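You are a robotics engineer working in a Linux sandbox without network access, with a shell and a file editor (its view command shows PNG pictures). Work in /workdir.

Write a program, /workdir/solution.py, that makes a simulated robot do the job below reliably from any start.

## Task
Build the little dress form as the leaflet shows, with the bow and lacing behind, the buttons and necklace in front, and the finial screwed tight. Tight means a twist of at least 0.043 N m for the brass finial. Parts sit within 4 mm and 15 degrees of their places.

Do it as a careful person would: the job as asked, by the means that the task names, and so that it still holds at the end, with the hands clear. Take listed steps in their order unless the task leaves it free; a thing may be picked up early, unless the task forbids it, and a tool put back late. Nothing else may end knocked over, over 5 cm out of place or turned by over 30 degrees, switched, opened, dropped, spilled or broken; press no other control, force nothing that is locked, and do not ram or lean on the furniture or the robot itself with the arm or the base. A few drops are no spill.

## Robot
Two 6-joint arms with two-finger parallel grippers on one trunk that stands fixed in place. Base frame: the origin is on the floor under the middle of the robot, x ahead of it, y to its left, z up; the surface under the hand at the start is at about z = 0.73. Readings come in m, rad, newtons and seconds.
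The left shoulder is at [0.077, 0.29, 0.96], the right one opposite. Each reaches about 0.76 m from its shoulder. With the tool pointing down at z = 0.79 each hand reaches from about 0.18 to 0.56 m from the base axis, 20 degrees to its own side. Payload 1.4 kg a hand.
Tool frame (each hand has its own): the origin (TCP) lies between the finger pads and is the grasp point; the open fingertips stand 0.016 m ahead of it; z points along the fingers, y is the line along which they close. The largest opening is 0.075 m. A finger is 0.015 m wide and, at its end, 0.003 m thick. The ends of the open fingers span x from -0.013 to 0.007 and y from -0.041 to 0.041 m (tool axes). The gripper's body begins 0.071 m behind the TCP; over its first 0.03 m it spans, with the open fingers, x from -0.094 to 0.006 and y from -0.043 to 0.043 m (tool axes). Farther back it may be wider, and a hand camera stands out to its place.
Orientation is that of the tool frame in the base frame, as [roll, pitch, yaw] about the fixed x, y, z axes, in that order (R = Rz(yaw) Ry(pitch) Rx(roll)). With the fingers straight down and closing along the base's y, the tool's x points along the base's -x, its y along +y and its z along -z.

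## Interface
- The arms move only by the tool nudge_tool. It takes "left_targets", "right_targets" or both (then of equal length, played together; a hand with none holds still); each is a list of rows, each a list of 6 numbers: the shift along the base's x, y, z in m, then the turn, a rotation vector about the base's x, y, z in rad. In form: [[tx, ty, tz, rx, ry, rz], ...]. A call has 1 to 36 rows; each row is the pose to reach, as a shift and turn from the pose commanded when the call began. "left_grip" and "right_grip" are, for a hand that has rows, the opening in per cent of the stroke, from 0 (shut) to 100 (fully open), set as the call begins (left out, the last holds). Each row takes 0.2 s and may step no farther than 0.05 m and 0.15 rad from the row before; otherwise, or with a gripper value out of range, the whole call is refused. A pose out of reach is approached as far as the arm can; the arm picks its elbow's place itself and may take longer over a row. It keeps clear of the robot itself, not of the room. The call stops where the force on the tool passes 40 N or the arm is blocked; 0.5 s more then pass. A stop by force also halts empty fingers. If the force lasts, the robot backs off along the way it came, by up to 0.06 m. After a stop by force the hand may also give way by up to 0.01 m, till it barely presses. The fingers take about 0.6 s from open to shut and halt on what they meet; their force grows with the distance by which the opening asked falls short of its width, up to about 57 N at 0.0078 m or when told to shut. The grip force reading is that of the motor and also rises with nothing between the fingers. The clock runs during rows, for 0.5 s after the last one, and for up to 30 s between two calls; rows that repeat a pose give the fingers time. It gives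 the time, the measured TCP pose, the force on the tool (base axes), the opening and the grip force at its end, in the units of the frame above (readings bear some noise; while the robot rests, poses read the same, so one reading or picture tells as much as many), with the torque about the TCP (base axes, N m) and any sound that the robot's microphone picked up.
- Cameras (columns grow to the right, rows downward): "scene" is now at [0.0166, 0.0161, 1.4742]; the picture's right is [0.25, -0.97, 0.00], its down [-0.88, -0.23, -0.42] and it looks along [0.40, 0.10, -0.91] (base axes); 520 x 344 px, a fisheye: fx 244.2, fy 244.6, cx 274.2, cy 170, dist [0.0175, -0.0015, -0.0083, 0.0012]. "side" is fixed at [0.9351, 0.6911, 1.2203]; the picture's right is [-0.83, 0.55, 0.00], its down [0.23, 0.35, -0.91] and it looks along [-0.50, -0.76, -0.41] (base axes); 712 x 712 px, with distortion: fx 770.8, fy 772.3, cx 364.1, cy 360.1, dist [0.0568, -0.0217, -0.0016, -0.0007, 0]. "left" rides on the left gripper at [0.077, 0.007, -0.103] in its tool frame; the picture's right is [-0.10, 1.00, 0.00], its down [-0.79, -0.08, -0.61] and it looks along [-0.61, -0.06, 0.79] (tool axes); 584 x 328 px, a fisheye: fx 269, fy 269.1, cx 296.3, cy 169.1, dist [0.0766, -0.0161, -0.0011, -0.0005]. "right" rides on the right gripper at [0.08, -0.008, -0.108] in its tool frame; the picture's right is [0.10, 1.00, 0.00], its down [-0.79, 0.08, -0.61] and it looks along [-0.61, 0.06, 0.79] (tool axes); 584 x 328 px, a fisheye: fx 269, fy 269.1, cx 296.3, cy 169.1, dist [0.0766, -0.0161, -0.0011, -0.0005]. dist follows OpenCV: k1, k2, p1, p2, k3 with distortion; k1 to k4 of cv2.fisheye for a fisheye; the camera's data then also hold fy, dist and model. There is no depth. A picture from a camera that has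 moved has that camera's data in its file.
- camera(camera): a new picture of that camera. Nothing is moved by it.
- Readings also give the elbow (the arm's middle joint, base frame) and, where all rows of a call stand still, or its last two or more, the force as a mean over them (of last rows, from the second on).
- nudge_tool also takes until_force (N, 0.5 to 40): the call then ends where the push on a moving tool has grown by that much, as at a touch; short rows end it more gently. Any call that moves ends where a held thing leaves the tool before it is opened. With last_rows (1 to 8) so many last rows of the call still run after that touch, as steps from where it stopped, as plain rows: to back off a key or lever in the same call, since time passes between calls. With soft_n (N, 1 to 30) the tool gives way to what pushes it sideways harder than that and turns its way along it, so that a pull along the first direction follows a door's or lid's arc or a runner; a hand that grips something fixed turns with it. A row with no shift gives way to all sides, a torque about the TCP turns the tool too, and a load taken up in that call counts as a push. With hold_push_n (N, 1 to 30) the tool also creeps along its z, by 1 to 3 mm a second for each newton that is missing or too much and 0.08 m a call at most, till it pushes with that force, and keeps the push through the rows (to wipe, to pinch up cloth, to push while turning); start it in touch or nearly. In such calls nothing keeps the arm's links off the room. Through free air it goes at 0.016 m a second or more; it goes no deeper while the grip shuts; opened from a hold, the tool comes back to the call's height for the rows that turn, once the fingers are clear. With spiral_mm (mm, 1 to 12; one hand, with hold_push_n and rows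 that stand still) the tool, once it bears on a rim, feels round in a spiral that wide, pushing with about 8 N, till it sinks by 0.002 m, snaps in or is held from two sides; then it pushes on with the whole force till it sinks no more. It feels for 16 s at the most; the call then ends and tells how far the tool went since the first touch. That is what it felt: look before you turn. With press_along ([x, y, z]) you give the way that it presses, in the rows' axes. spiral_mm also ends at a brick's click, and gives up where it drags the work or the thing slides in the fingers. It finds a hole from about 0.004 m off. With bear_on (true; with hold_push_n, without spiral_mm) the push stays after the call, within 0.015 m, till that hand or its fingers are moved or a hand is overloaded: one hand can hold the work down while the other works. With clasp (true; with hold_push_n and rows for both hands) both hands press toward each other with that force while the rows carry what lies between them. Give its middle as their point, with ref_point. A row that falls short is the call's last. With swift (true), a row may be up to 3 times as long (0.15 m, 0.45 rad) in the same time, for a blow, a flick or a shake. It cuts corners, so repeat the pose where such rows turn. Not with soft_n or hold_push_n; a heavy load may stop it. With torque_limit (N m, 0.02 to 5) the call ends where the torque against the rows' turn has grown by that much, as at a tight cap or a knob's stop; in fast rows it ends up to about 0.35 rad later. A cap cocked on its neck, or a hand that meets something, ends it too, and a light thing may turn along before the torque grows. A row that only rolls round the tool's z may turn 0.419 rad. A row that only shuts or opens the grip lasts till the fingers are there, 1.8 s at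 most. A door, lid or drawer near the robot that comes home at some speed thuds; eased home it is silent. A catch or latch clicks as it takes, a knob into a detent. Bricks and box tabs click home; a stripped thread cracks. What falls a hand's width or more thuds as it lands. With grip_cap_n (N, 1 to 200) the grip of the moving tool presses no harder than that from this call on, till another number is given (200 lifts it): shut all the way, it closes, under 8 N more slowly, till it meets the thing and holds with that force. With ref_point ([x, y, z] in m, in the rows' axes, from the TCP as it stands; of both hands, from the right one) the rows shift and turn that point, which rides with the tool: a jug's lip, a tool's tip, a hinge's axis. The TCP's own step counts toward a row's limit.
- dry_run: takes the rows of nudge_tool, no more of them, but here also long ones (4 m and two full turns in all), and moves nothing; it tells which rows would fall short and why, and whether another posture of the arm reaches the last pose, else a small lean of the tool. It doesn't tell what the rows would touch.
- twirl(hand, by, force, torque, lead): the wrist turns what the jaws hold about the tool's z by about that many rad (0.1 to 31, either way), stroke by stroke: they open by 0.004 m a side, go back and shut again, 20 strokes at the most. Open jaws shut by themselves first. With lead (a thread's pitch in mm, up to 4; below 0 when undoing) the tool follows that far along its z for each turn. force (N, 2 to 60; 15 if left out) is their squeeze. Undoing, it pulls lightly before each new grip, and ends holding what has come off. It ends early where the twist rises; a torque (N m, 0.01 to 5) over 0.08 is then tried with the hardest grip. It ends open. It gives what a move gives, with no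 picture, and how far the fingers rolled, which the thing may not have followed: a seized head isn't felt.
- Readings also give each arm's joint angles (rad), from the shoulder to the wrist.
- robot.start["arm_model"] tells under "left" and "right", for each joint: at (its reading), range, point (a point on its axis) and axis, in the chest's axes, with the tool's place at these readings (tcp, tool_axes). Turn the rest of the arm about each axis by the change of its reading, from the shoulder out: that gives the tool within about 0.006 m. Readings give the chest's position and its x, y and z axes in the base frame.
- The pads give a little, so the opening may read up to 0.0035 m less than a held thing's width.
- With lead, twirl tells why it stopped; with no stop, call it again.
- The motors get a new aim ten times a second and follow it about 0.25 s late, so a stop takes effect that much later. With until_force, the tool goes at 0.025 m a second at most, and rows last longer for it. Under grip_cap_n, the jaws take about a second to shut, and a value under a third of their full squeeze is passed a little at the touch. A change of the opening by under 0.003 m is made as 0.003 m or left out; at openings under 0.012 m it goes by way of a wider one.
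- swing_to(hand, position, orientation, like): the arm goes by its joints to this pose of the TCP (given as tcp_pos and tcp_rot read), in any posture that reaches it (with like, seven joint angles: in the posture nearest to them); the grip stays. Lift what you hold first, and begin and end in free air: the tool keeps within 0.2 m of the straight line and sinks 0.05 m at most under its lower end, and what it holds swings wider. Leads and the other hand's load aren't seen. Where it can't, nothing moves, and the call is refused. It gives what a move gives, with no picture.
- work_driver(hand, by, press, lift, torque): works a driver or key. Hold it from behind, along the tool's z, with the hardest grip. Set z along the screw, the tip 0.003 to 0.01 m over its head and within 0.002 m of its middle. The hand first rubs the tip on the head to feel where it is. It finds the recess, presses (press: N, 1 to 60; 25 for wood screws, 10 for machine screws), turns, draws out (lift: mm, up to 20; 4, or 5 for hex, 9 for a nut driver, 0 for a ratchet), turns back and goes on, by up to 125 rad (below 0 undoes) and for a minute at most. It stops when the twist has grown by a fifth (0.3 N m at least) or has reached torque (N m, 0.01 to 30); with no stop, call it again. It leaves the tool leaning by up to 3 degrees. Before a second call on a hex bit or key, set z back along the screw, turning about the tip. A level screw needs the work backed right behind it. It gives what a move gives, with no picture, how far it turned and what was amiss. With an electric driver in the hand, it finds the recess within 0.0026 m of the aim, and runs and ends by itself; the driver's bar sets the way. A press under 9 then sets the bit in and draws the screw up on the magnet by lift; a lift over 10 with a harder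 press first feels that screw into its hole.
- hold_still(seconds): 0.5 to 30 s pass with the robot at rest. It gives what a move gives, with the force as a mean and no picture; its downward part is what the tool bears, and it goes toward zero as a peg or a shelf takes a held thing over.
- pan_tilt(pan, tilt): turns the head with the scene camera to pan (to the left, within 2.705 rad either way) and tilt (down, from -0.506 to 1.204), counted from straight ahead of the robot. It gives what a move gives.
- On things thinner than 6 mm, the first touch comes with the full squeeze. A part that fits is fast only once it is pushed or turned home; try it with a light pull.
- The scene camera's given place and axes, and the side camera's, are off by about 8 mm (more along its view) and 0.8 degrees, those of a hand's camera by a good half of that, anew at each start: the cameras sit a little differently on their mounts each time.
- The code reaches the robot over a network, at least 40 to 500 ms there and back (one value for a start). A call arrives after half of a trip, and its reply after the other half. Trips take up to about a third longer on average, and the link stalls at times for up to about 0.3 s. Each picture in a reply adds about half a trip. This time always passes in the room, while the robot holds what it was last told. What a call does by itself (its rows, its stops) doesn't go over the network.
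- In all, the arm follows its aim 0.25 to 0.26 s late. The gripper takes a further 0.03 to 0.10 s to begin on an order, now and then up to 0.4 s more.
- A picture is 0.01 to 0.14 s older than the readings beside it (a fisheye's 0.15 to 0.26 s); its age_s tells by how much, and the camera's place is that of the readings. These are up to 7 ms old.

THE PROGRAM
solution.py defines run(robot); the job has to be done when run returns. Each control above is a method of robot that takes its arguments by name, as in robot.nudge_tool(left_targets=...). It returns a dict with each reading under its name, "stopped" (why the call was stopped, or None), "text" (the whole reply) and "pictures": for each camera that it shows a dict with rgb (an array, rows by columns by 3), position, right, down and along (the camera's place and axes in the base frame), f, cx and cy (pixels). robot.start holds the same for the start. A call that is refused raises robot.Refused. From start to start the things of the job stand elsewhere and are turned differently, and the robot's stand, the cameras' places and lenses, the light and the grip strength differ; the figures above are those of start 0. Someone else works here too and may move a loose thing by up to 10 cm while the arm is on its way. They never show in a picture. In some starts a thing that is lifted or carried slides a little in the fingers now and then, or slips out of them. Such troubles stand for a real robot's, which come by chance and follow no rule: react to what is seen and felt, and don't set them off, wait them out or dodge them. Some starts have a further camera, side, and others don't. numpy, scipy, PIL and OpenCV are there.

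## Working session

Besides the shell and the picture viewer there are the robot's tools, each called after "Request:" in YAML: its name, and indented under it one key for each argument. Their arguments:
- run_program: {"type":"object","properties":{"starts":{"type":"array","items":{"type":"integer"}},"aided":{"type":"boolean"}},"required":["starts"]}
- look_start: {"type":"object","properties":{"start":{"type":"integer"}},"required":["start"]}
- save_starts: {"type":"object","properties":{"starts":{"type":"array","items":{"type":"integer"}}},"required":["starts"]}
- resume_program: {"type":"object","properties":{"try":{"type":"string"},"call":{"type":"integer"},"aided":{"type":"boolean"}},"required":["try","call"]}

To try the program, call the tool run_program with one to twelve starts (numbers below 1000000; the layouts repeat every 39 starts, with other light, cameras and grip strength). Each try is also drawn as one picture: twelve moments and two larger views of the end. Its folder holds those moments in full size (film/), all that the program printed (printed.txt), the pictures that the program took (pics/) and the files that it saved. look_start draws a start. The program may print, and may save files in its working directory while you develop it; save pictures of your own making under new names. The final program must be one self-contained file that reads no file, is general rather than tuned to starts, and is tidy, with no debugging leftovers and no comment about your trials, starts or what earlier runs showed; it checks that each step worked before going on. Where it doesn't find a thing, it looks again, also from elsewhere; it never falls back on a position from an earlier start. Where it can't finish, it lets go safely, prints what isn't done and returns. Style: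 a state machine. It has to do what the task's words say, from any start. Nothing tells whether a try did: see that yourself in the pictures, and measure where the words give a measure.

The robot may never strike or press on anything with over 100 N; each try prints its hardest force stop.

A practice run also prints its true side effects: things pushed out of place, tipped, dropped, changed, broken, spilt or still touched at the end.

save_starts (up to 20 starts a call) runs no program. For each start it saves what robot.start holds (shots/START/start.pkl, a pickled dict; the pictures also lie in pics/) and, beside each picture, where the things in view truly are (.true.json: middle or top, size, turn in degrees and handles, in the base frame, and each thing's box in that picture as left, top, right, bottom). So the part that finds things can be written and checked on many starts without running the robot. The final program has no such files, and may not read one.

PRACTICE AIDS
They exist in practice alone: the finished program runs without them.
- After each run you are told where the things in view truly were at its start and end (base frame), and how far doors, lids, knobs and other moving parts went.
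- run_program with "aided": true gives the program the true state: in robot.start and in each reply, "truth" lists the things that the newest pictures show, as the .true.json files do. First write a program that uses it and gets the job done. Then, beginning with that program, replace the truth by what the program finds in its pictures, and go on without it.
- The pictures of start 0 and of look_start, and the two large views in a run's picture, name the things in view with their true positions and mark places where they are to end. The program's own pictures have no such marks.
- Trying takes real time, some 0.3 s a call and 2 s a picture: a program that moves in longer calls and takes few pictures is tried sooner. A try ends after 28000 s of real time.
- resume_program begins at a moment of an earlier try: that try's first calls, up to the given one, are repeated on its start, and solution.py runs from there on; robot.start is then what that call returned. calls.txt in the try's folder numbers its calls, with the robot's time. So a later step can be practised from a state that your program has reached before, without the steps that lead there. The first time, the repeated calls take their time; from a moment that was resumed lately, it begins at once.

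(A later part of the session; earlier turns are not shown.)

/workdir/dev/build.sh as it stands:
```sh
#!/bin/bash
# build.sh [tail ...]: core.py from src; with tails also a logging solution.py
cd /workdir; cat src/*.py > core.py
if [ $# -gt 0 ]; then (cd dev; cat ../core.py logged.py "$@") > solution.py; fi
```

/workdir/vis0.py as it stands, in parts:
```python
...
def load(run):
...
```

Request:
run_program:
  starts: [310,400,401,402,403,404]

```text
start 310: the program ran to its end; ended at 851 s after 541 calls; force stops 0; side effects: none; picture: runs/046_start310/film.png
truly, at the start (base frame, m): cast foot middle [0.403, -0.05, 0.752], turned -135.0 degrees; turned column middle [0.308, -0.006, 0.759], turned 34.0 degrees; large skirt hoop middle [0.59, 0.039, 0.755], turned -120.0 degrees; middle skirt hoop middle [0.312, -0.3, 0.755], turned -29.0 degrees; small skirt hoop middle [0.463, 0.102, 0.755], turned -105.0 degrees; hip block middle [0.269, -0.139, 0.758], turned -90.0 degrees; corset block middle [0.515, -0.096, 0.76], turned -160.0 degrees; bust block middle [0.537, 0.202, 0.761], turned 149.0 degrees; neck piece middle [0.378, -0.177, 0.752], turned -149.0 degrees; brass finial middle [0.308, 0.07, 0.739], turned -130.0 degrees; teal project board middle [0.424, -0.071, 0.734], turned -135.0 degrees; dress form leaflet middle [0.62, -0.268, 0.863], turned -134.0 degrees
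truly, at the end (base frame, m): cast foot middle [0.403, -0.049, 0.752], turned -135.0 degrees; turned column middle [0.403, -0.049, 0.775], turned -139.0 degrees; large skirt hoop middle [0.404, -0.049, 0.801], turned -138.0 degrees; middle skirt hoop middle [0.404, -0.049, 0.823], turned -133.0 degrees; small skirt hoop middle [0.404, -0.049, 0.845], turned -43.0 degrees; hip block middle [0.408, -0.052, 0.87], turned -133.0 degrees; corset block middle [0.402, -0.047, 0.9], turned -136.0 degrees; bust block middle [0.402, -0.046, 0.933], turned -133.0 degrees; neck piece middle [0.404, -0.048, 0.958], turned 135.0 degrees; brass finial middle [0.404, -0.048, 0.973], turned -89.0 degrees
The dress form is built.

start 400: the program ran to its end; ended at 793 s after 520 calls; force stops 0; side effects: none; picture: runs/046_start400/film.png
truly, at the start (base frame, m): cast foot middle [0.42, -0.05, 0.752], turned -90.0 degrees; turned column middle [0.261, -0.049, 0.751], turned 96.0 degrees; large skirt hoop middle [0.49, 0.145, 0.755], turned -75.0 degrees; middle skirt hoop middle [0.514, -0.248, 0.755], turned 163.0 degrees; small skirt hoop middle [0.296, 0.074, 0.755], turned 77.0 degrees; hip block middle [0.346, -0.151, 0.758], turned 95.0 degrees; corset block middle [0.532, -0.004, 0.76], turned -115.0 degrees; bust block middle [0.269, 0.178, 0.757], turned 80.0 degrees; neck piece middle [0.57, -0.148, 0.752], turned -169.0 degrees; brass finial middle [0.295, -0.008, 0.748], turned 5.0 degrees; teal project board middle [0.45, -0.05, 0.734], turned -90.0 degrees; dress form leaflet middle [0.727, -0.024, 0.863], turned -89.0 degrees
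truly, at the end (base frame, m): cast foot middle [0.42, -0.05, 0.752], turned -90.0 degrees; turned column middle [0.42, -0.05, 0.775], turned -1.0 degrees; large skirt hoop middle [0.419, -0.05, 0.801], turned 179.0 degrees; middle skirt hoop middle [0.419, -0.05, 0.823], turned -178.0 degrees; small skirt hoop middle [0.419, -0.05, 0.845], turned 2.0 degrees; hip block middle [0.423, -0.05, 0.87], turned -88.0 degrees; corset block middle [0.416, -0.051, 0.9], turned -90.0 degrees; bust block middle [0.415, -0.051, 0.933], turned -88.0 degrees; neck piece middle [0.419, -0.051, 0.958], turned 180.0 degrees; brass finial middle [0.419, -0.051, 0.973], turned -149.0 degrees
The dress form is built.

start 401: the program ran to its end; ended at 948 s after 601 calls; force stops 0; side effects: none; picture: runs/046_start401/film.png
truly, at the start (base frame, m): cast foot middle [0.474, 0.021, 0.752], turned -135.0 degrees; turned column middle [0.378, 0.069, 0.759], turned -34.0 degrees; large skirt hoop middle [0.661, 0.109, 0.755], turned -120.0 degrees; middle skirt hoop middle [0.385, -0.157, 0.755], turned 123.0 degrees; small skirt hoop middle [0.542, 0.24, 0.755], turned 16.0 degrees; hip block middle [0.302, -0.066, 0.758], turned 25.0 degrees; corset block middle [0.586, -0.026, 0.76], turned -160.0 degrees; bust block middle [0.63, 0.296, 0.761], turned -29.0 degrees; neck piece middle [0.521, -0.148, 0.752], turned -140.0 degrees; brass finial middle [0.411, 0.124, 0.748], turned 45.0 degrees; teal project board middle [0.495, 0.0, 0.734], turned -135.0 degrees; dress form leaflet middle [0.695, -0.189, 0.863], turned -134.0 degrees
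truly, at the end (base frame, m): cast foot middle [0.474, 0.021, 0.752], turned -135.0 degrees; turned column middle [0.474, 0.021, 0.775], turned -50.0 degrees; large skirt hoop middle [0.474, 0.021, 0.801], turned -140.0 degrees; middle skirt hoop middle [0.474, 0.021, 0.823], turned 134.0 degrees; small skirt hoop middle [0.475, 0.021, 0.845], turned -46.0 degrees; hip block middle [0.478, 0.017, 0.87], turned -134.0 degrees; corset block middle [0.473, 0.023, 0.9], turned -135.0 degrees; bust block middle [0.472, 0.024, 0.933], turned -134.0 degrees; neck piece middle [0.474, 0.021, 0.958], turned -136.0 degrees; brass finial middle [0.474, 0.021, 0.973], turned -160.0 degrees
Setback: the left arm stopped: stopped in row 5 (left hand): the held thing left the tool; the commanded pose is now the measured one.
The dress form is built.

start 402: the program ran to its end; ended at 888 s after 595 calls; force stops 0; side effects: none; picture: runs/046_start402/film.png
truly, at the start (base frame, m): cast foot middle [0.472, 0.034, 0.752], turned -135.0 degrees; turned column middle [0.338, 0.09, 0.759], turned 133.0 degrees; large skirt hoop middle [0.66, 0.121, 0.755], turned -120.0 degrees; middle skirt hoop middle [0.389, -0.153, 0.755], turned -155.0 degrees; small skirt hoop middle [0.533, 0.186, 0.755], turned -105.0 degrees; hip block middle [0.35, -0.006, 0.758], turned 133.0 degrees; corset block middle [0.584, -0.013, 0.76], turned -160.0 degrees; bust block middle [0.638, 0.327, 0.761], turned -127.0 degrees; neck piece middle [0.493, -0.108, 0.752], turned -113.0 degrees; brass finial middle [0.41, 0.154, 0.748], turned 68.0 degrees; teal project board middle [0.493, 0.013, 0.734], turned -135.0 degrees; dress form leaflet middle [0.675, -0.202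, 0.863], turned -135.0 degrees
truly, at the end (base frame, m): cast foot middle [0.472, 0.034, 0.752], turned -136.0 degrees; turned column middle [0.472, 0.034, 0.775], turned 129.0 degrees; large skirt hoop middle [0.472, 0.034, 0.801], turned -140.0 degrees; middle skirt hoop middle [0.472, 0.034, 0.823], turned -135.0 degrees; small skirt hoop middle [0.472, 0.034, 0.845], turned -135.0 degrees; hip block middle [0.476, 0.031, 0.87], turned -134.0 degrees; corset block middle [0.47, 0.036, 0.9], turned -137.0 degrees; bust block middle [0.47, 0.036, 0.933], turned -135.0 degrees; neck piece middle [0.472, 0.033, 0.958], turned -137.0 degrees; brass finial middle [0.472, 0.033, 0.973], turned -108.0 degrees
The dress form is built.

start 403: the program ran to its end; ended at 952 s after 552 calls; force stops 0; side effects: none; picture: runs/046_start403/film.png
truly, at the start (base frame, m): cast foot middle [0.474, -0.12, 0.752], turned -135.0 degrees; turned column middle [0.331, -0.167, 0.759], turned -79.0 degrees; large skirt hoop middle [0.661, -0.032, 0.755], turned -120.0 degrees; middle skirt hoop middle [0.392, -0.308, 0.755], turned -155.0 degrees; small skirt hoop middle [0.534, 0.032, 0.755], turned -105.0 degrees; hip block middle [0.393, -0.052, 0.758], turned -124.0 degrees; corset block middle [0.586, -0.167, 0.76], turned -160.0 degrees; bust block middle [0.595, 0.121, 0.761], turned -24.0 degrees; neck piece middle [0.513, -0.237, 0.752], turned -125.0 degrees; brass finial middle [0.444, 0.076, 0.739], turned 34.0 degrees; teal project board middle [0.495, -0.142, 0.734], turned -135.0 degrees
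truly, at the end (base frame, m): cast foot middle [0.474, -0.12, 0.752], turned -135.0 degrees; turned column middle [0.474, -0.12, 0.775], turned -50.0 degrees; large skirt hoop middle [0.474, -0.12, 0.801], turned 131.0 degrees; middle skirt hoop middle [0.474, -0.12, 0.823], turned 136.0 degrees; small skirt hoop middle [0.474, -0.12, 0.845], turned -133.0 degrees; hip block middle [0.477, -0.124, 0.87], turned -134.0 degrees; corset block middle [0.472, -0.119, 0.9], turned -136.0 degrees; bust block middle [0.471, -0.119, 0.933], turned -132.0 degrees; neck piece middle [0.474, -0.121, 0.958], turned -135.0 degrees; brass finial middle [0.474, -0.121, 0.973], turned -141.0 degrees
Setback: the finial isn't where it was expected.
Setback: the finial is out of reach as it seems to lie.
The dress form is built.

start 404: the program ran to its end; ended at 928 s after 527 calls; force stops 0; side effects: none; picture: runs/046_start404/film.png
truly, at the start (base frame, m): cast foot middle [0.438, -0.085, 0.752], turned -135.0 degrees; turned column middle [0.376, -0.01, 0.759], turned -112.0 degrees; large skirt hoop middle [0.626, 0.003, 0.755], turned -120.0 degrees; middle skirt hoop middle [0.368, -0.243, 0.755], turned 139.0 degrees; small skirt hoop middle [0.499, 0.067, 0.755], turned -105.0 degrees; hip block middle [0.267, -0.172, 0.758], turned 25.0 degrees; corset block middle [0.55, -0.132, 0.76], turned -160.0 degrees; bust block middle [0.577, 0.187, 0.761], turned -134.0 degrees; neck piece middle [0.477, -0.202, 0.752], turned -125.0 degrees; brass finial middle [0.364, 0.061, 0.739], turned -171.0 degrees; teal project board middle [0.46, -0.106, 0.734], turned -135.0 degrees; dress form leaflet middle [0.624, -0.329, 0.863], turned -136.0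 degrees
truly, at the end (base frame, m): cast foot middle [0.439, -0.085, 0.752], turned -135.0 degrees; turned column middle [0.439, -0.085, 0.775], turned 131.0 degrees; large skirt hoop middle [0.439, -0.085, 0.801], turned -139.0 degrees; middle skirt hoop middle [0.439, -0.085, 0.823], turned 44.0 degrees; small skirt hoop middle [0.439, -0.085, 0.845], turned -136.0 degrees; hip block middle [0.443, -0.088, 0.87], turned -135.0 degrees; corset block middle [0.438, -0.082, 0.9], turned -135.0 degrees; bust block middle [0.437, -0.082, 0.933], turned -133.0 degrees; neck piece middle [0.44, -0.084, 0.958], turned -135.0 degrees; brass finial middle [0.44, -0.084, 0.973], turned -69.0 degrees; dress form leaflet middle [0.624, -0.329, 0.863], turned -136.0 degrees
The dress form is built.
```

```bash
cd /workdir; cp solution.py /tmp/solution_final_candidate.py; ls runs/040_start212/snap* | head -5; grep "STATE [fs]" runs/040_start212/notes.txt | head -12 | cut -c1-120; cd runs; python3 - <<'EOF'
import glob,json,cv2,numpy as np
rows=[]
for run in ('046_start403','045_start325'):
    fs=sorted(glob.glob(run+'/pics/*_*.png'))
    fs=[f for f in fs if 'scene' not in f and 'side' not in f][12:36]
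    ims=[]
    for f in fs:
        j=json.load(open(f[:-4]+'.json'));im=cv2.resize(cv2.imread(f),(292,164));cv2.putText(im,run[-3:]+' '+f.split('/')[-1][:-4],(3,14),0,.5,(0,255,255),1);ims.append(im)
    rows+=[np.hstack(ims[i:i+6]) for i in range(0,24,6)]
cv2.imwrite('/tmp/m403.png',np.vstack(rows))
EOF
```

```text
runs/040_start212/snap_0028.pkl
runs/040_start212/snap_0049.pkl
runs/040_start212/snap_0077.pkl
runs/040_start212/snap_0109.pkl
runs/040_start212/snap_0132.pkl
[0 t0 c1] STATE find_board 
[7 t10 c1] STATE survey 
[28 t50 c17] STATE fetch finial left ease 0.35 tilt -22 skew -0 spot [566.1 100.8] lean 21
[41 t86 c18] STATE stage 
[49 t100 c19] STATE fetch column left ease 1.00 tilt 30 skew 0 seat
[58 t113 c19] STATE fit 
[77 t135 c21] STATE fetch large hoop left ease 0.96 tilt 35 skew 0 seat
[91 t152 c22] STATE fit 
[109 t177 c24] STATE fetch middle hoop right ease 1.00 tilt 30 skew 0 seat
[119 t196 c24] STATE fit 
[132 t216 c26] STATE fetch small hoop left ease 1.00 tilt 30 skew 0 seat
[137 t233 c26] STATE search 
```

View /tmp/m403.png

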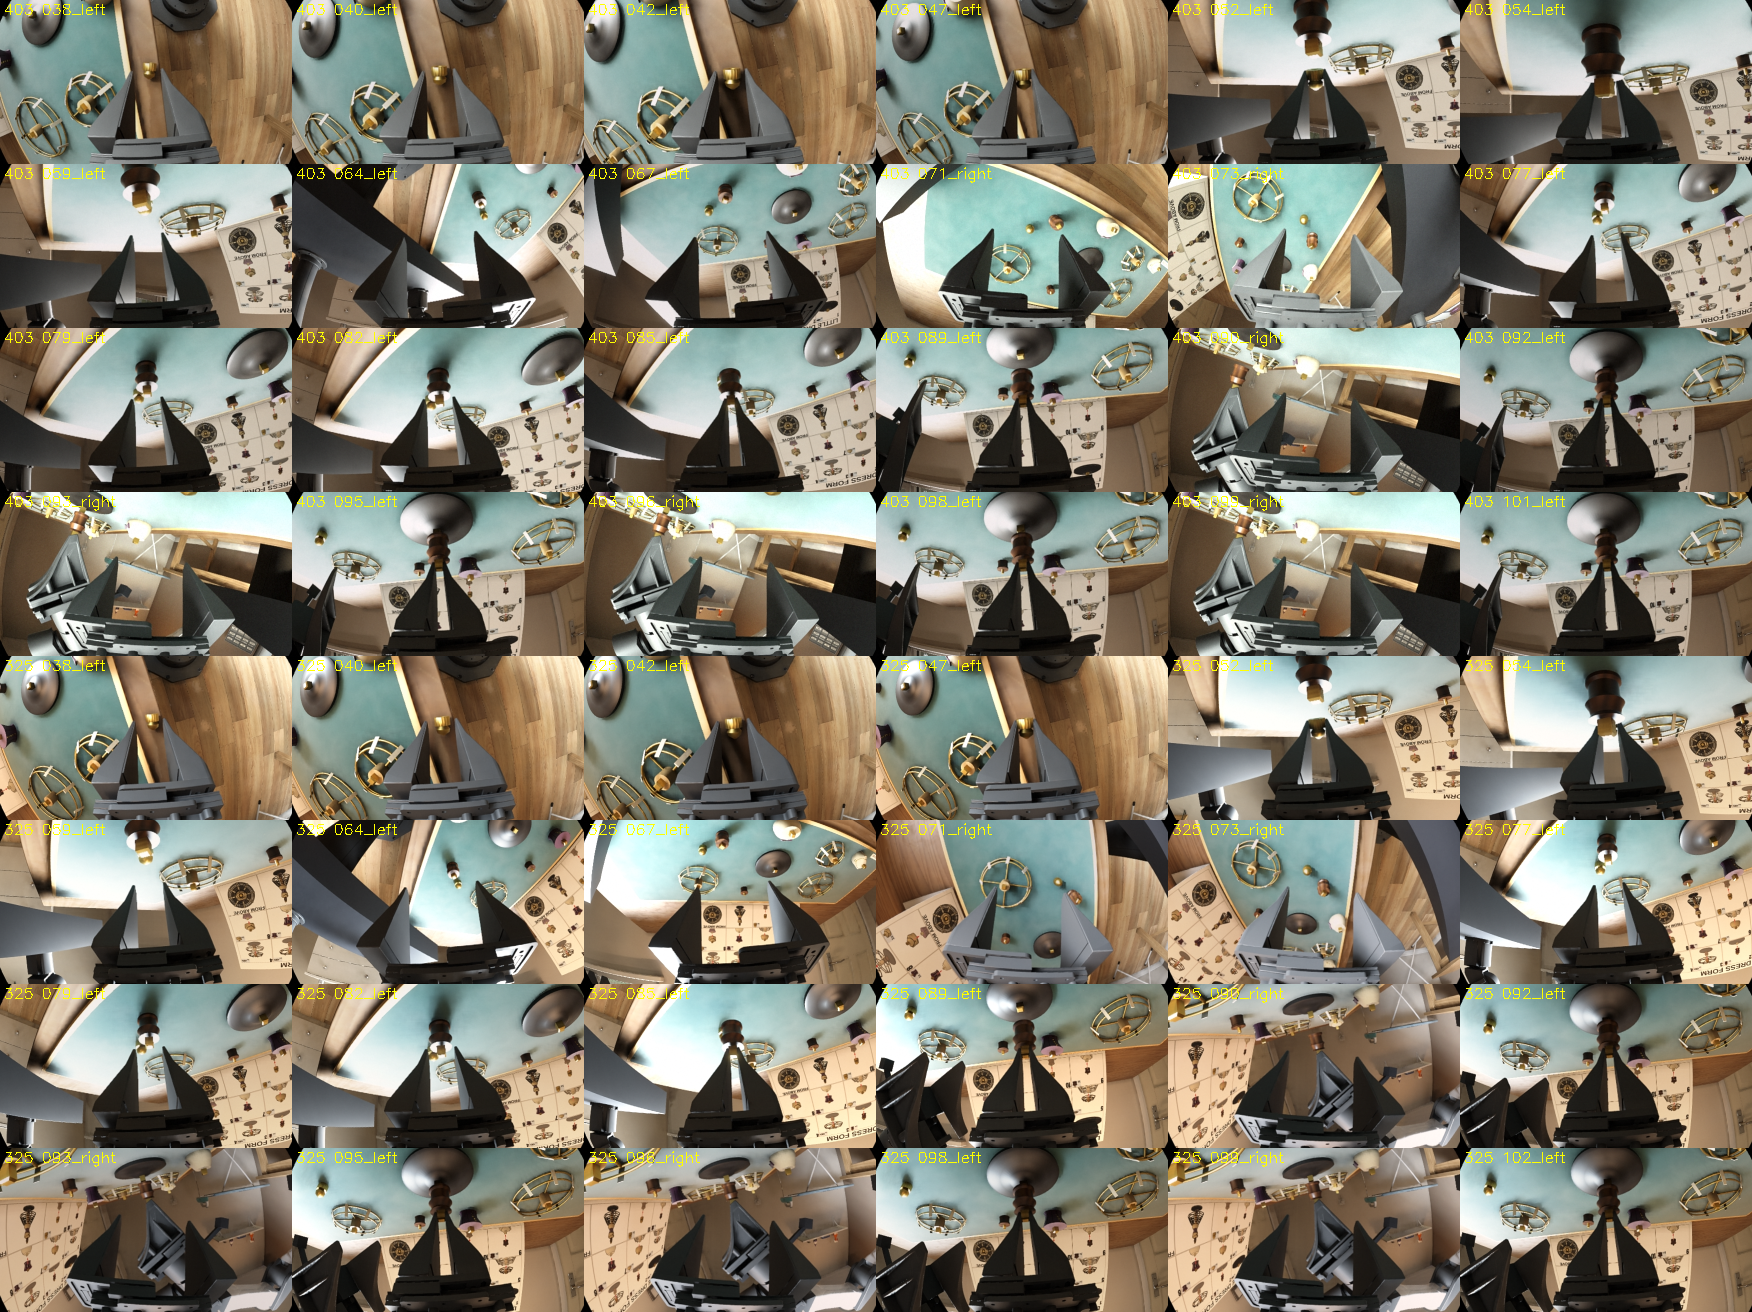

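```bash
cd /workdir/runs; python3 - <<'EOF'
import glob,json,cv2,numpy as np
run='046_start403'
fs=sorted(glob.glob(run+'/pics/*_*.png'),key=lambda f:int(f.split('/')[-1].split('_')[0]))
fs=[f for f in fs if 'scene' not in f and 'side' not in f]
P=[(f.split('/')[-1][:-4],np.array(json.load(open(f[:-4]+'.json'))['position'])) for f in fs]
print(' '.join(f"{n[:-4] if 'left' in n else n[:-5]}({p[0]*100:.0f},{p[1]*100:.0f},{p[2]*100:.0f})" for n,p in P[26:]))
EOF
```

```text
085_(31,-4,88) 089_(39,-2,90) 090_(31,-30,81) 092_(39,-2,87) 093_(31,-30,81) 095_(39,-2,88) 096_(31,-30,81) 098_(39,-2,88) 099_(31,-30,81) 101_(39,-2,87) 103_(31,-30,81) 105_(39,-2,87) 106_(31,-30,81) 111_(39,-2,90) 112_(31,-30,81) 116_(55,-12,84) 118_(55,-12,81) 120_(55,-12,80) 124_(55,-12,84) 127_(37,-2,88) 128_(50,11,80) 131_(37,-2,86) 132_(50,11,80) 134_(38,-2,86) 135_(50,11,80) 140_(37,-2,88) 141_(50,11,80) 144_(28,-36,87) 146_(27,-37,85) 148_(27,-36,83) 150_(27,-36,83) 153_(27,-36,87) 158_(38,-3,94) 159_(57,12,84) 161_(38,-3,92) 162_(57,12,84) 168_(39,-3,94) 169_(57,12,84) 173_(40,7,86) 175_(41,7,84) 177_(41,7,83) 179_(41,8,82) 182_(41,8,86) 186_(38,-2,95) 187_(41,-30,88) 189_(39,-2,93) 190_(41,-30,88) 192_(39,-2,93) 193_(41,-30,88) 198_(39,-2,95) 199_(41,-30,88) 203_(32,-16,88) 205_(31,-15,85) 207_(31,-15,84) 210_(31,-15,88) 214_(38,-22,98) 215_(37,6,87) 217_(38,-22,96) 218_(37,6,87) 220_(39,-22,96) 221_(37,6,87) 226_(39,-21,99) 227_(37,6,87) 230_(47,-22,89) 232_(47,-22,86) 234_(46,-22,84) 237_(46,-22,88) 242_(38,-21,102) 243_(39,8,93) 245_(38,-21,100) 246_(39,8,93) 248_(38,-21,100) 249_(39,8,93) 251_(38,-21,100) 252_(39,8,93) 257_(38,-21,102) 258_(39,8,93) 262_(54,-1,82) 264_(54,-1,80) 266_(53,-1,78) 269_(53,-1,82) 272_(38,-1,101) 273_(60,11,93) 276_(37,-1,97) 277_(60,11,93) 279_(37,-2,97) 280_(60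,11,93) 282_(38,-2,97) 283_(60,11,93) 285_(37,-2,97) 286_(60,11,93) 291_(38,-2,99) 292_(60,11,93) 295_(42,-33,84) 297_(42,-33,82) 299_(42,-33,80) 303_(42,-33,84) 307_(30,8,92) 308_(31,35,93) 312_(36,-19,105) 313_(48,6,98) 315_(36,-20,102) 316_(48,6,98) 318_(36,-19,102) 319_(48,6,98) 324_(37,-19,104) 325_(48,6,98) 331_(31,-1,101) 333_(20,0,96) 336_(27,-23,103) 338_(28,-35,100) 341_(25,-11,83) 343_(25,-11,80) 345_(25,-11,79) 349_(25,-11,83) 352_(44,-25,105) 353_(37,5,100) 355_(44,-25,102) 356_(37,5,100) 358_(44,-25,102) 359_(37,5,100) 366_(39,14,87) 367_(44,-25,102) 369_(44,-25,101) 375_(39,14,87) 376_(44,-25,101) 383_(39,14,87) 384_(44,-25,101) 390_(39,14,87) 391_(44,-25,101) 397_(39,14,87) 398_(44,-25,101) 400_(44,-25,101) 407_(39,14,87) 408_(44,-25,101) 414_(39,14,87) 415_(44,-25,101) 421_(39,14,87) 422_(44,-25,101) 429_(39,14,87) 430_(44,-25,101) 436_(39,14,87) 437_(44,-25,101) 443_(39,14,87) 444_(44,-25,101) 451_(39,14,87) 452_(44,-25,101) 458_(39,14,87) 459_(44,-25,101) 465_(39,14,87) 466_(44,-25,101) 470_(39,14,87) 472_(39,14,87) 475_(39,14,87) 478_(39,14,87) 479_(44,-25,101) 483_(39,14,87) 485_(39,14,87) 487_(39,14,87) 490_(39,14,87) 491_(44,-25,101) 495_(39,14,87) 497_(39,14,87) 499_(39,14,87) 502_(39,14,87) 503_(44,-25,101) 508_(39,14,87) 510_(39,14,87) 512_(39,14,87) 515_(39,14,87) 516_(43,-25,101) 520_(39,14,87) 522_(39,14,87) 524_(39,14,87) 527_(39,14,87) 528_(44,-25,101) 532_(39,14,87) 534_(39,14,87) 536_(39,14,87) 540_(39,14,87) 541_(44,-25,101) 545_(39,14,87) 547_(39,14,87) 549_(39,14,87) 552_(39,14,87) 553_(44,-25,101) 555_(44,-25,101) 557_(44,-25,101) 562_(39,14,87) 564_(39,14,87) 566_(39,14,87) 570_(39,14,87) 575_(39,14,87) 576_(44,-25,105) 579_(39,14,87) 580_(34,-8,105) 582_(39,14,87) 583_(34,-8,103) 585_(34,-8,101) 587_(34,-8,101) 595_(39,14,87) 596_(44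,-25,105)
```

View /workdir/runs/046_start403/film.png

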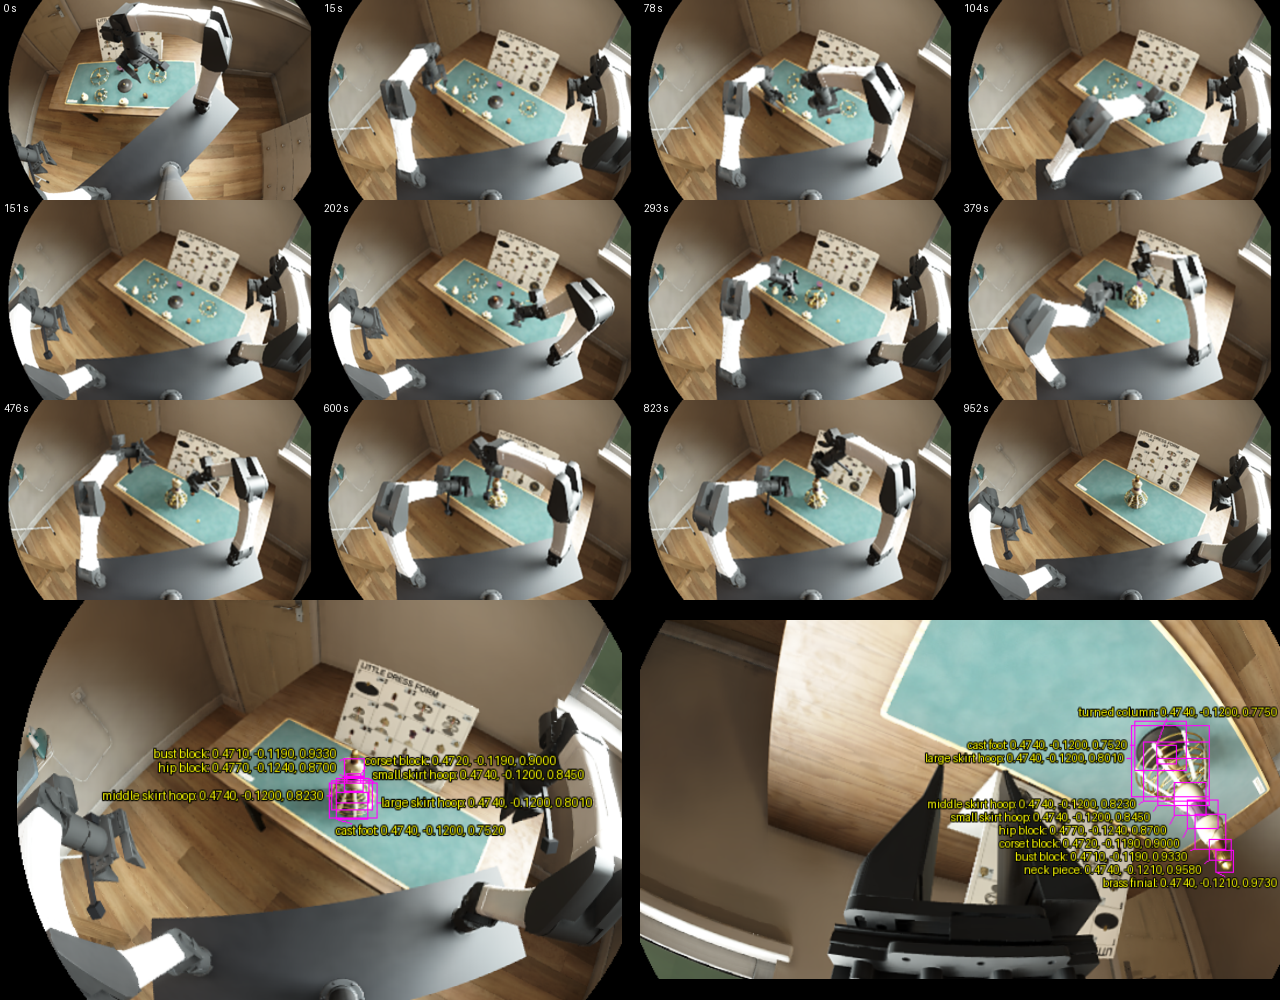

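```bash
cd /workdir && md5sum solution.py core.py && wc solution.py && ls && cat dev/resume.sh
```

```text
9acfaf6da133cf26632e57ba2909f0fc  solution.py
9acfaf6da133cf26632e57ba2909f0fc  core.py
  2944  17154 139467 solution.py
__pycache__
ba0.py
ba1.py
core.py
dev
exp
fit0.py
kin0.py
kin1.py
mont.py
pics
runs
shots
solution.py
src
start0
tagged.py
tools_truth.py
vis0.py
#!/bin/bash
# resume.sh run snapnumber : builds a solution that goes on from that snapshot; prints the call to resume at
cd /workdir; bash dev/build.sh x_full.py; f=$(printf "/workdir/runs/%s/snap_%04d.pkl" $1 $2); ls $f
sed -i "s#^_SNAP=None#_SNAP='$f'#" solution.py; grep -n . runs/$1/calls.txt | sed -n "$(($2-3)),$(($2+3))p"
```

Request:
run_program:
  starts: [405,406,407,408,409,410]

```text
start 405: the program ran to its end; ended at 955 s after 529 calls; force stops 0; side effects: none; picture: runs/047_start405/film.png
truly, at the start (base frame, m): cast foot middle [0.368, -0.156, 0.752], turned -135.0 degrees; turned column middle [0.224, -0.168, 0.759], turned 173.0 degrees; large skirt hoop middle [0.555, -0.067, 0.755], turned -120.0 degrees; middle skirt hoop middle [0.293, -0.409, 0.755], turned 132.0 degrees; small skirt hoop middle [0.395, 0.053, 0.755], turned 154.0 degrees; hip block middle [0.232, -0.304, 0.758], turned -23.0 degrees; corset block middle [0.48, -0.202, 0.76], turned -160.0 degrees; bust block middle [0.521, 0.137, 0.761], turned -12.0 degrees; neck piece middle [0.306, -0.226, 0.752], turned -45.0 degrees; brass finial middle [0.311, -0.041, 0.748], turned -85.0 degrees; teal project board middle [0.389, -0.177, 0.734], turned -135.0 degrees; dress form leaflet middle [0.58, -0.371, 0.863], turned -135.0 degrees
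truly, at the end (base frame, m): cast foot middle [0.368, -0.155, 0.752], turned -135.0 degrees; turned column middle [0.368, -0.155, 0.775], turned -139.0 degrees; large skirt hoop middle [0.367, -0.155, 0.801], turned -139.0 degrees; middle skirt hoop middle [0.367, -0.155, 0.823], turned 47.0 degrees; small skirt hoop middle [0.367, -0.156, 0.845], turned 48.0 degrees; hip block middle [0.37, -0.159, 0.87], turned -136.0 degrees; corset block middle [0.365, -0.153, 0.9], turned -139.0 degrees; bust block middle [0.364, -0.153, 0.933], turned -133.0 degrees; neck piece middle [0.367, -0.156, 0.958], turned -46.0 degrees; brass finial middle [0.367, -0.156, 0.973], turned -91.0 degrees; teal project board middle [0.389, -0.177, 0.734], turned -135.0 degrees; dress form leaflet middle [0.58, -0.371, 0.863], turned -135.0 degrees
The dress form is built.

start 406: the program ran to its end; ended at 861 s after 632 calls; force stops 0; side effects: none; picture: runs/047_start406/film.png
truly, at the start (base frame, m): cast foot middle [0.411, -0.051, 0.752], turned -91.0 degrees; turned column middle [0.312, -0.059, 0.759], turned 7.0 degrees; large skirt hoop middle [0.483, 0.143, 0.755], turned -76.0 degrees; middle skirt hoop middle [0.483, -0.242, 0.755], turned -111.0 degrees; small skirt hoop middle [0.347, 0.1, 0.755], turned -61.0 degrees; hip block middle [0.349, -0.234, 0.758], turned 69.0 degrees; corset block middle [0.523, -0.006, 0.76], turned -116.0 degrees; bust block middle [0.368, 0.297, 0.761], turned 125.0 degrees; neck piece middle [0.42, -0.138, 0.752], turned 108.0 degrees; brass finial middle [0.262, 0.13, 0.739], turned -33.0 degrees; teal project board middle [0.441, -0.051, 0.734], turned -91.0 degrees; dress form leaflet middle [0.72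, -0.05, 0.863], turned -90.0 degrees
truly, at the end (base frame, m): cast foot middle [0.411, -0.051, 0.752], turned -91.0 degrees; turned column middle [0.41, -0.051, 0.775], turned -2.0 degrees; large skirt hoop middle [0.41, -0.051, 0.801], turned 178.0 degrees; middle skirt hoop middle [0.41, -0.051, 0.823], turned -88.0 degrees; small skirt hoop middle [0.409, -0.051, 0.845], turned -178.0 degrees; hip block middle [0.414, -0.051, 0.87], turned -88.0 degrees; corset block middle [0.406, -0.052, 0.9], turned -88.0 degrees; bust block middle [0.406, -0.052, 0.933], turned -87.0 degrees; neck piece middle [0.41, -0.052, 0.958], turned 90.0 degrees; brass finial middle [0.41, -0.052, 0.973], turned 13.0 degrees
The dress form is built.

start 407: the program ran to its end; ended at 719 s after 504 calls; force stops 0; side effects: none; picture: runs/047_start407/film.png
truly, at the start (base frame, m): cast foot middle [0.404, -0.112, 0.752], turned -134.0 degrees; turned column middle [0.288, -0.09, 0.759], turned 110.0 degrees; large skirt hoop middle [0.591, -0.022, 0.755], turned -119.0 degrees; middle skirt hoop middle [0.347, -0.295, 0.755], turned -146.0 degrees; small skirt hoop middle [0.463, 0.041, 0.755], turned -104.0 degrees; hip block middle [0.233, -0.201, 0.758], turned 26.0 degrees; corset block middle [0.517, -0.157, 0.76], turned -159.0 degrees; bust block middle [0.55, 0.181, 0.761], turned -9.0 degrees; neck piece middle [0.444, -0.228, 0.752], turned -124.0 degrees; brass finial middle [0.326, -0.006, 0.748], turned 44.0 degrees; teal project board middle [0.426, -0.133, 0.734], turned -134.0 degrees; dress form leaflet middle [0.63, -0.329, 0.863], turned -135.0 degrees
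truly, at the end (base frame, m): cast foot middle [0.405, -0.112, 0.752], turned -135.0 degrees; turned column middle [0.405, -0.112, 0.775], turned 133.0 degrees; large skirt hoop middle [0.405, -0.112, 0.801], turned -137.0 degrees; middle skirt hoop middle [0.405, -0.112, 0.823], turned 137.0 degrees; small skirt hoop middle [0.405, -0.111, 0.845], turned -134.0 degrees; hip block middle [0.409, -0.114, 0.87], turned -134.0 degrees; corset block middle [0.404, -0.109, 0.9], turned -137.0 degrees; bust block middle [0.403, -0.109, 0.933], turned -131.0 degrees; neck piece middle [0.406, -0.111, 0.958], turned -135.0 degrees; brass finial middle [0.406, -0.111, 0.973], turned 150.0 degrees; teal project board middle [0.426, -0.133, 0.734], turned -134.0 degrees
The dress form is built.

start 408: the program ran to its end; ended at 791 s after 547 calls; force stops 0; side effects: none; picture: runs/047_start408/film.png
truly, at the start (base frame, m): cast foot middle [0.41, -0.03, 0.752], turned -135.0 degrees; turned column middle [0.344, 0.037, 0.759], turned 50.0 degrees; large skirt hoop middle [0.597, 0.057, 0.755], turned -120.0 degrees; middle skirt hoop middle [0.364, -0.221, 0.755], turned 0.0 degrees; small skirt hoop middle [0.47, 0.122, 0.755], turned -105.0 degrees; hip block middle [0.271, -0.117, 0.758], turned -79.0 degrees; corset block middle [0.522, -0.077, 0.76], turned -160.0 degrees; bust block middle [0.562, 0.26, 0.761], turned 178.0 degrees; neck piece middle [0.448, -0.147, 0.752], turned -125.0 degrees; brass finial middle [0.342, 0.116, 0.739], turned 105.0 degrees; teal project board middle [0.431, -0.051, 0.734], turned -135.0 degrees; dress form leaflet middle [0.595, -0.285, 0.863], turned -135.0 degrees
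truly, at the end (base frame, m): cast foot middle [0.41, -0.03, 0.752], turned -136.0 degrees; turned column middle [0.41, -0.03, 0.775], turned -50.0 degrees; large skirt hoop middle [0.41, -0.03, 0.801], turned -138.0 degrees; middle skirt hoop middle [0.41, -0.03, 0.823], turned -43.0 degrees; small skirt hoop middle [0.41, -0.03, 0.845], turned -134.0 degrees; hip block middle [0.413, -0.033, 0.87], turned -135.0 degrees; corset block middle [0.408, -0.028, 0.9], turned -137.0 degrees; bust block middle [0.407, -0.028, 0.933], turned -132.0 degrees; neck piece middle [0.409, -0.03, 0.958], turned -135.0 degrees; brass finial middle [0.409, -0.03, 0.973], turned -122.0 degrees; dress form leaflet middle [0.595, -0.285, 0.863], turned -135.0 degrees
The dress form is built.

start 409: the program ran to its end; ended at 741 s after 533 calls; force stops 0; side effects: none; picture: runs/047_start409/film.png
truly, at the start (base frame, m): cast foot middle [0.368, -0.085, 0.752], turned -135.0 degrees; turned column middle [0.329, 0.102, 0.751], turned -123.0 degrees; large skirt hoop middle [0.555, 0.003, 0.755], turned -120.0 degrees; middle skirt hoop middle [0.286, -0.272, 0.755], turned -155.0 degrees; small skirt hoop middle [0.428, 0.067, 0.755], turned -105.0 degrees; hip block middle [0.22, -0.018, 0.755], turned 123.0 degrees; corset block middle [0.48, -0.132, 0.76], turned -160.0 degrees; bust block middle [0.528, 0.175, 0.761], turned 11.0 degrees; neck piece middle [0.337, -0.171, 0.752], turned -118.0 degrees; brass finial middle [0.306, 0.004, 0.748], turned -38.0 degrees; dress form leaflet middle [0.581, -0.307, 0.863], turned -133.0 degrees; teal project board middle [0.389, -0.106, 0.734], turned -135.0 degrees
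truly, at the end (base frame, m): cast foot middle [0.368, -0.085, 0.752], turned -135.0 degrees; turned column middle [0.368, -0.085, 0.775], turned 131.0 degrees; large skirt hoop middle [0.369, -0.085, 0.801], turned 131.0 degrees; middle skirt hoop middle [0.369, -0.085, 0.823], turned -135.0 degrees; small skirt hoop middle [0.369, -0.084, 0.845], turned -137.0 degrees; hip block middle [0.372, -0.088, 0.87], turned -135.0 degrees; corset block middle [0.366, -0.082, 0.9], turned -135.0 degrees; bust block middle [0.366, -0.082, 0.933], turned -132.0 degrees; neck piece middle [0.369, -0.085, 0.958], turned -135.0 degrees; brass finial middle [0.369, -0.085, 0.973], turned -59.0 degrees; dress form leaflet middle [0.581, -0.307, 0.863], turned -133.0 degrees; teal project board middle [0.389, -0.106, 0.734], turned -135.0 degrees
The dress form is built.

start 410: the program ran to its end; ended at 768 s after 561 calls; force stops 0; side effects: none; picture: runs/047_start410/film.png
truly, at the start (base frame, m): cast foot middle [0.438, -0.085, 0.752], turned -135.0 degrees; turned column middle [0.303, -0.124, 0.759], turned 4.0 degrees; large skirt hoop middle [0.626, 0.003, 0.755], turned -120.0 degrees; middle skirt hoop middle [0.357, -0.272, 0.755], turned -155.0 degrees; small skirt hoop middle [0.54, 0.182, 0.755], turned -129.0 degrees; hip block middle [0.351, -0.026, 0.758], turned -25.0 degrees; corset block middle [0.55, -0.132, 0.76], turned -160.0 degrees; bust block middle [0.665, 0.143, 0.761], turned -54.0 degrees; neck piece middle [0.402, -0.168, 0.752], turned -87.0 degrees; brass finial middle [0.419, 0.122, 0.739], turned -130.0 degrees; teal project board middle [0.46, -0.106, 0.734], turned -135.0 degrees; dress form leaflet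 middle [0.65, -0.297, 0.863], turned -135.0 degrees
truly, at the end (base frame, m): cast foot middle [0.439, -0.085, 0.752], turned -135.0 degrees; turned column middle [0.439, -0.085, 0.775], turned 39.0 degrees; large skirt hoop middle [0.439, -0.085, 0.801], turned -139.0 degrees; middle skirt hoop middle [0.439, -0.085, 0.823], turned 136.0 degrees; small skirt hoop middle [0.439, -0.085, 0.845], turned 137.0 degrees; hip block middle [0.443, -0.088, 0.87], turned -132.0 degrees; corset block middle [0.437, -0.083, 0.9], turned -132.0 degrees; bust block middle [0.436, -0.083, 0.933], turned -133.0 degrees; neck piece middle [0.439, -0.085, 0.958], turned -135.0 degrees; brass finial middle [0.439, -0.085, 0.973], turned -123.0 degrees
The dress form is built.
```

View /workdir/runs/047_start405/film.png

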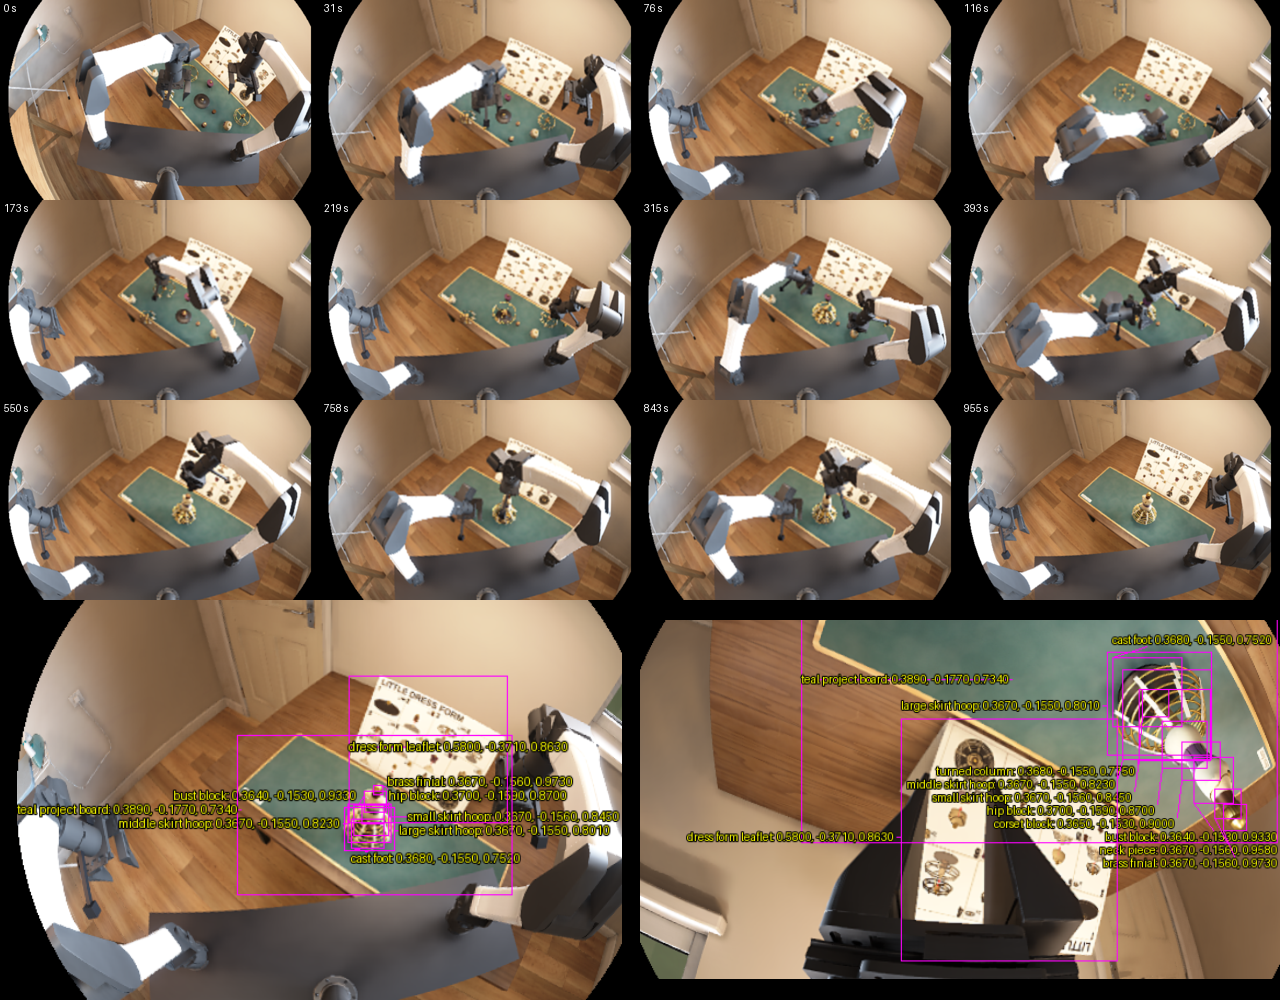

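View /workdir/runs/047_start406/film.png

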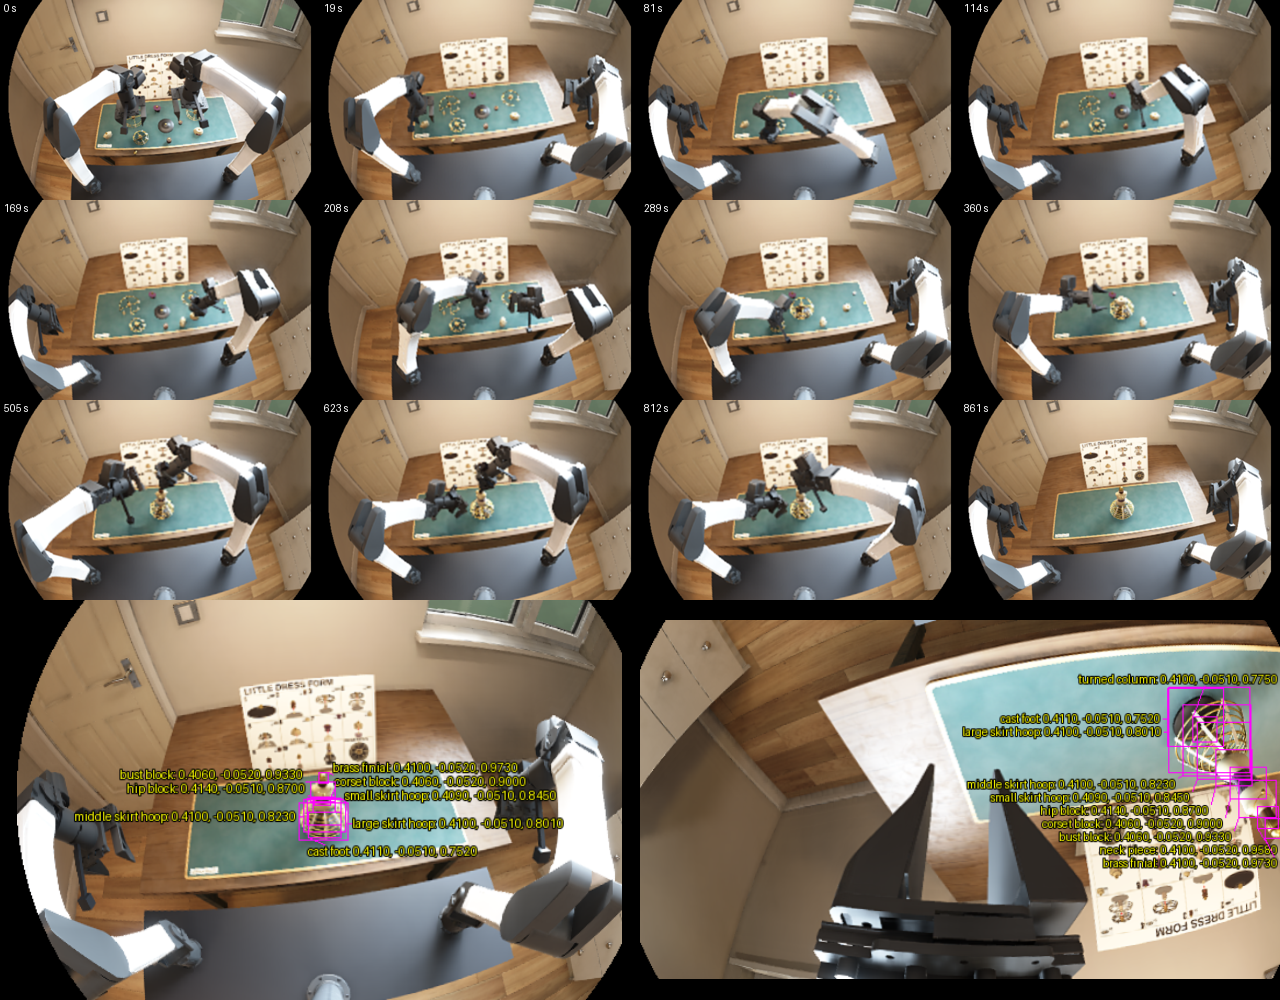

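```bash
cd /workdir && for s in 405 406 407 408 409 410; do echo "== $s"; cat runs/047_start$s/printed.txt | head -20; grep -i -E "thud|left the tool|leaves|slip|crack|stopped" runs/047_start$s/calls.txt | head -10; done; head -5 runs/047_start405/calls.txt; ls runs/047_start405
```

```text
== 405
The dress form is built.
== 406
The dress form is built.
== 407
The dress form is built.
== 408
The dress form is built.
== 409
The dress form is built.
== 410
The dress form is built.
1 1.4 s pan_tilt
2 1.7 s camera
3 6.6 s nudge_tool
4 7.7 s nudge_tool
5 10.5 s nudge_tool
calls.txt
film
film.png
pics
printed.txt
solution.py
```

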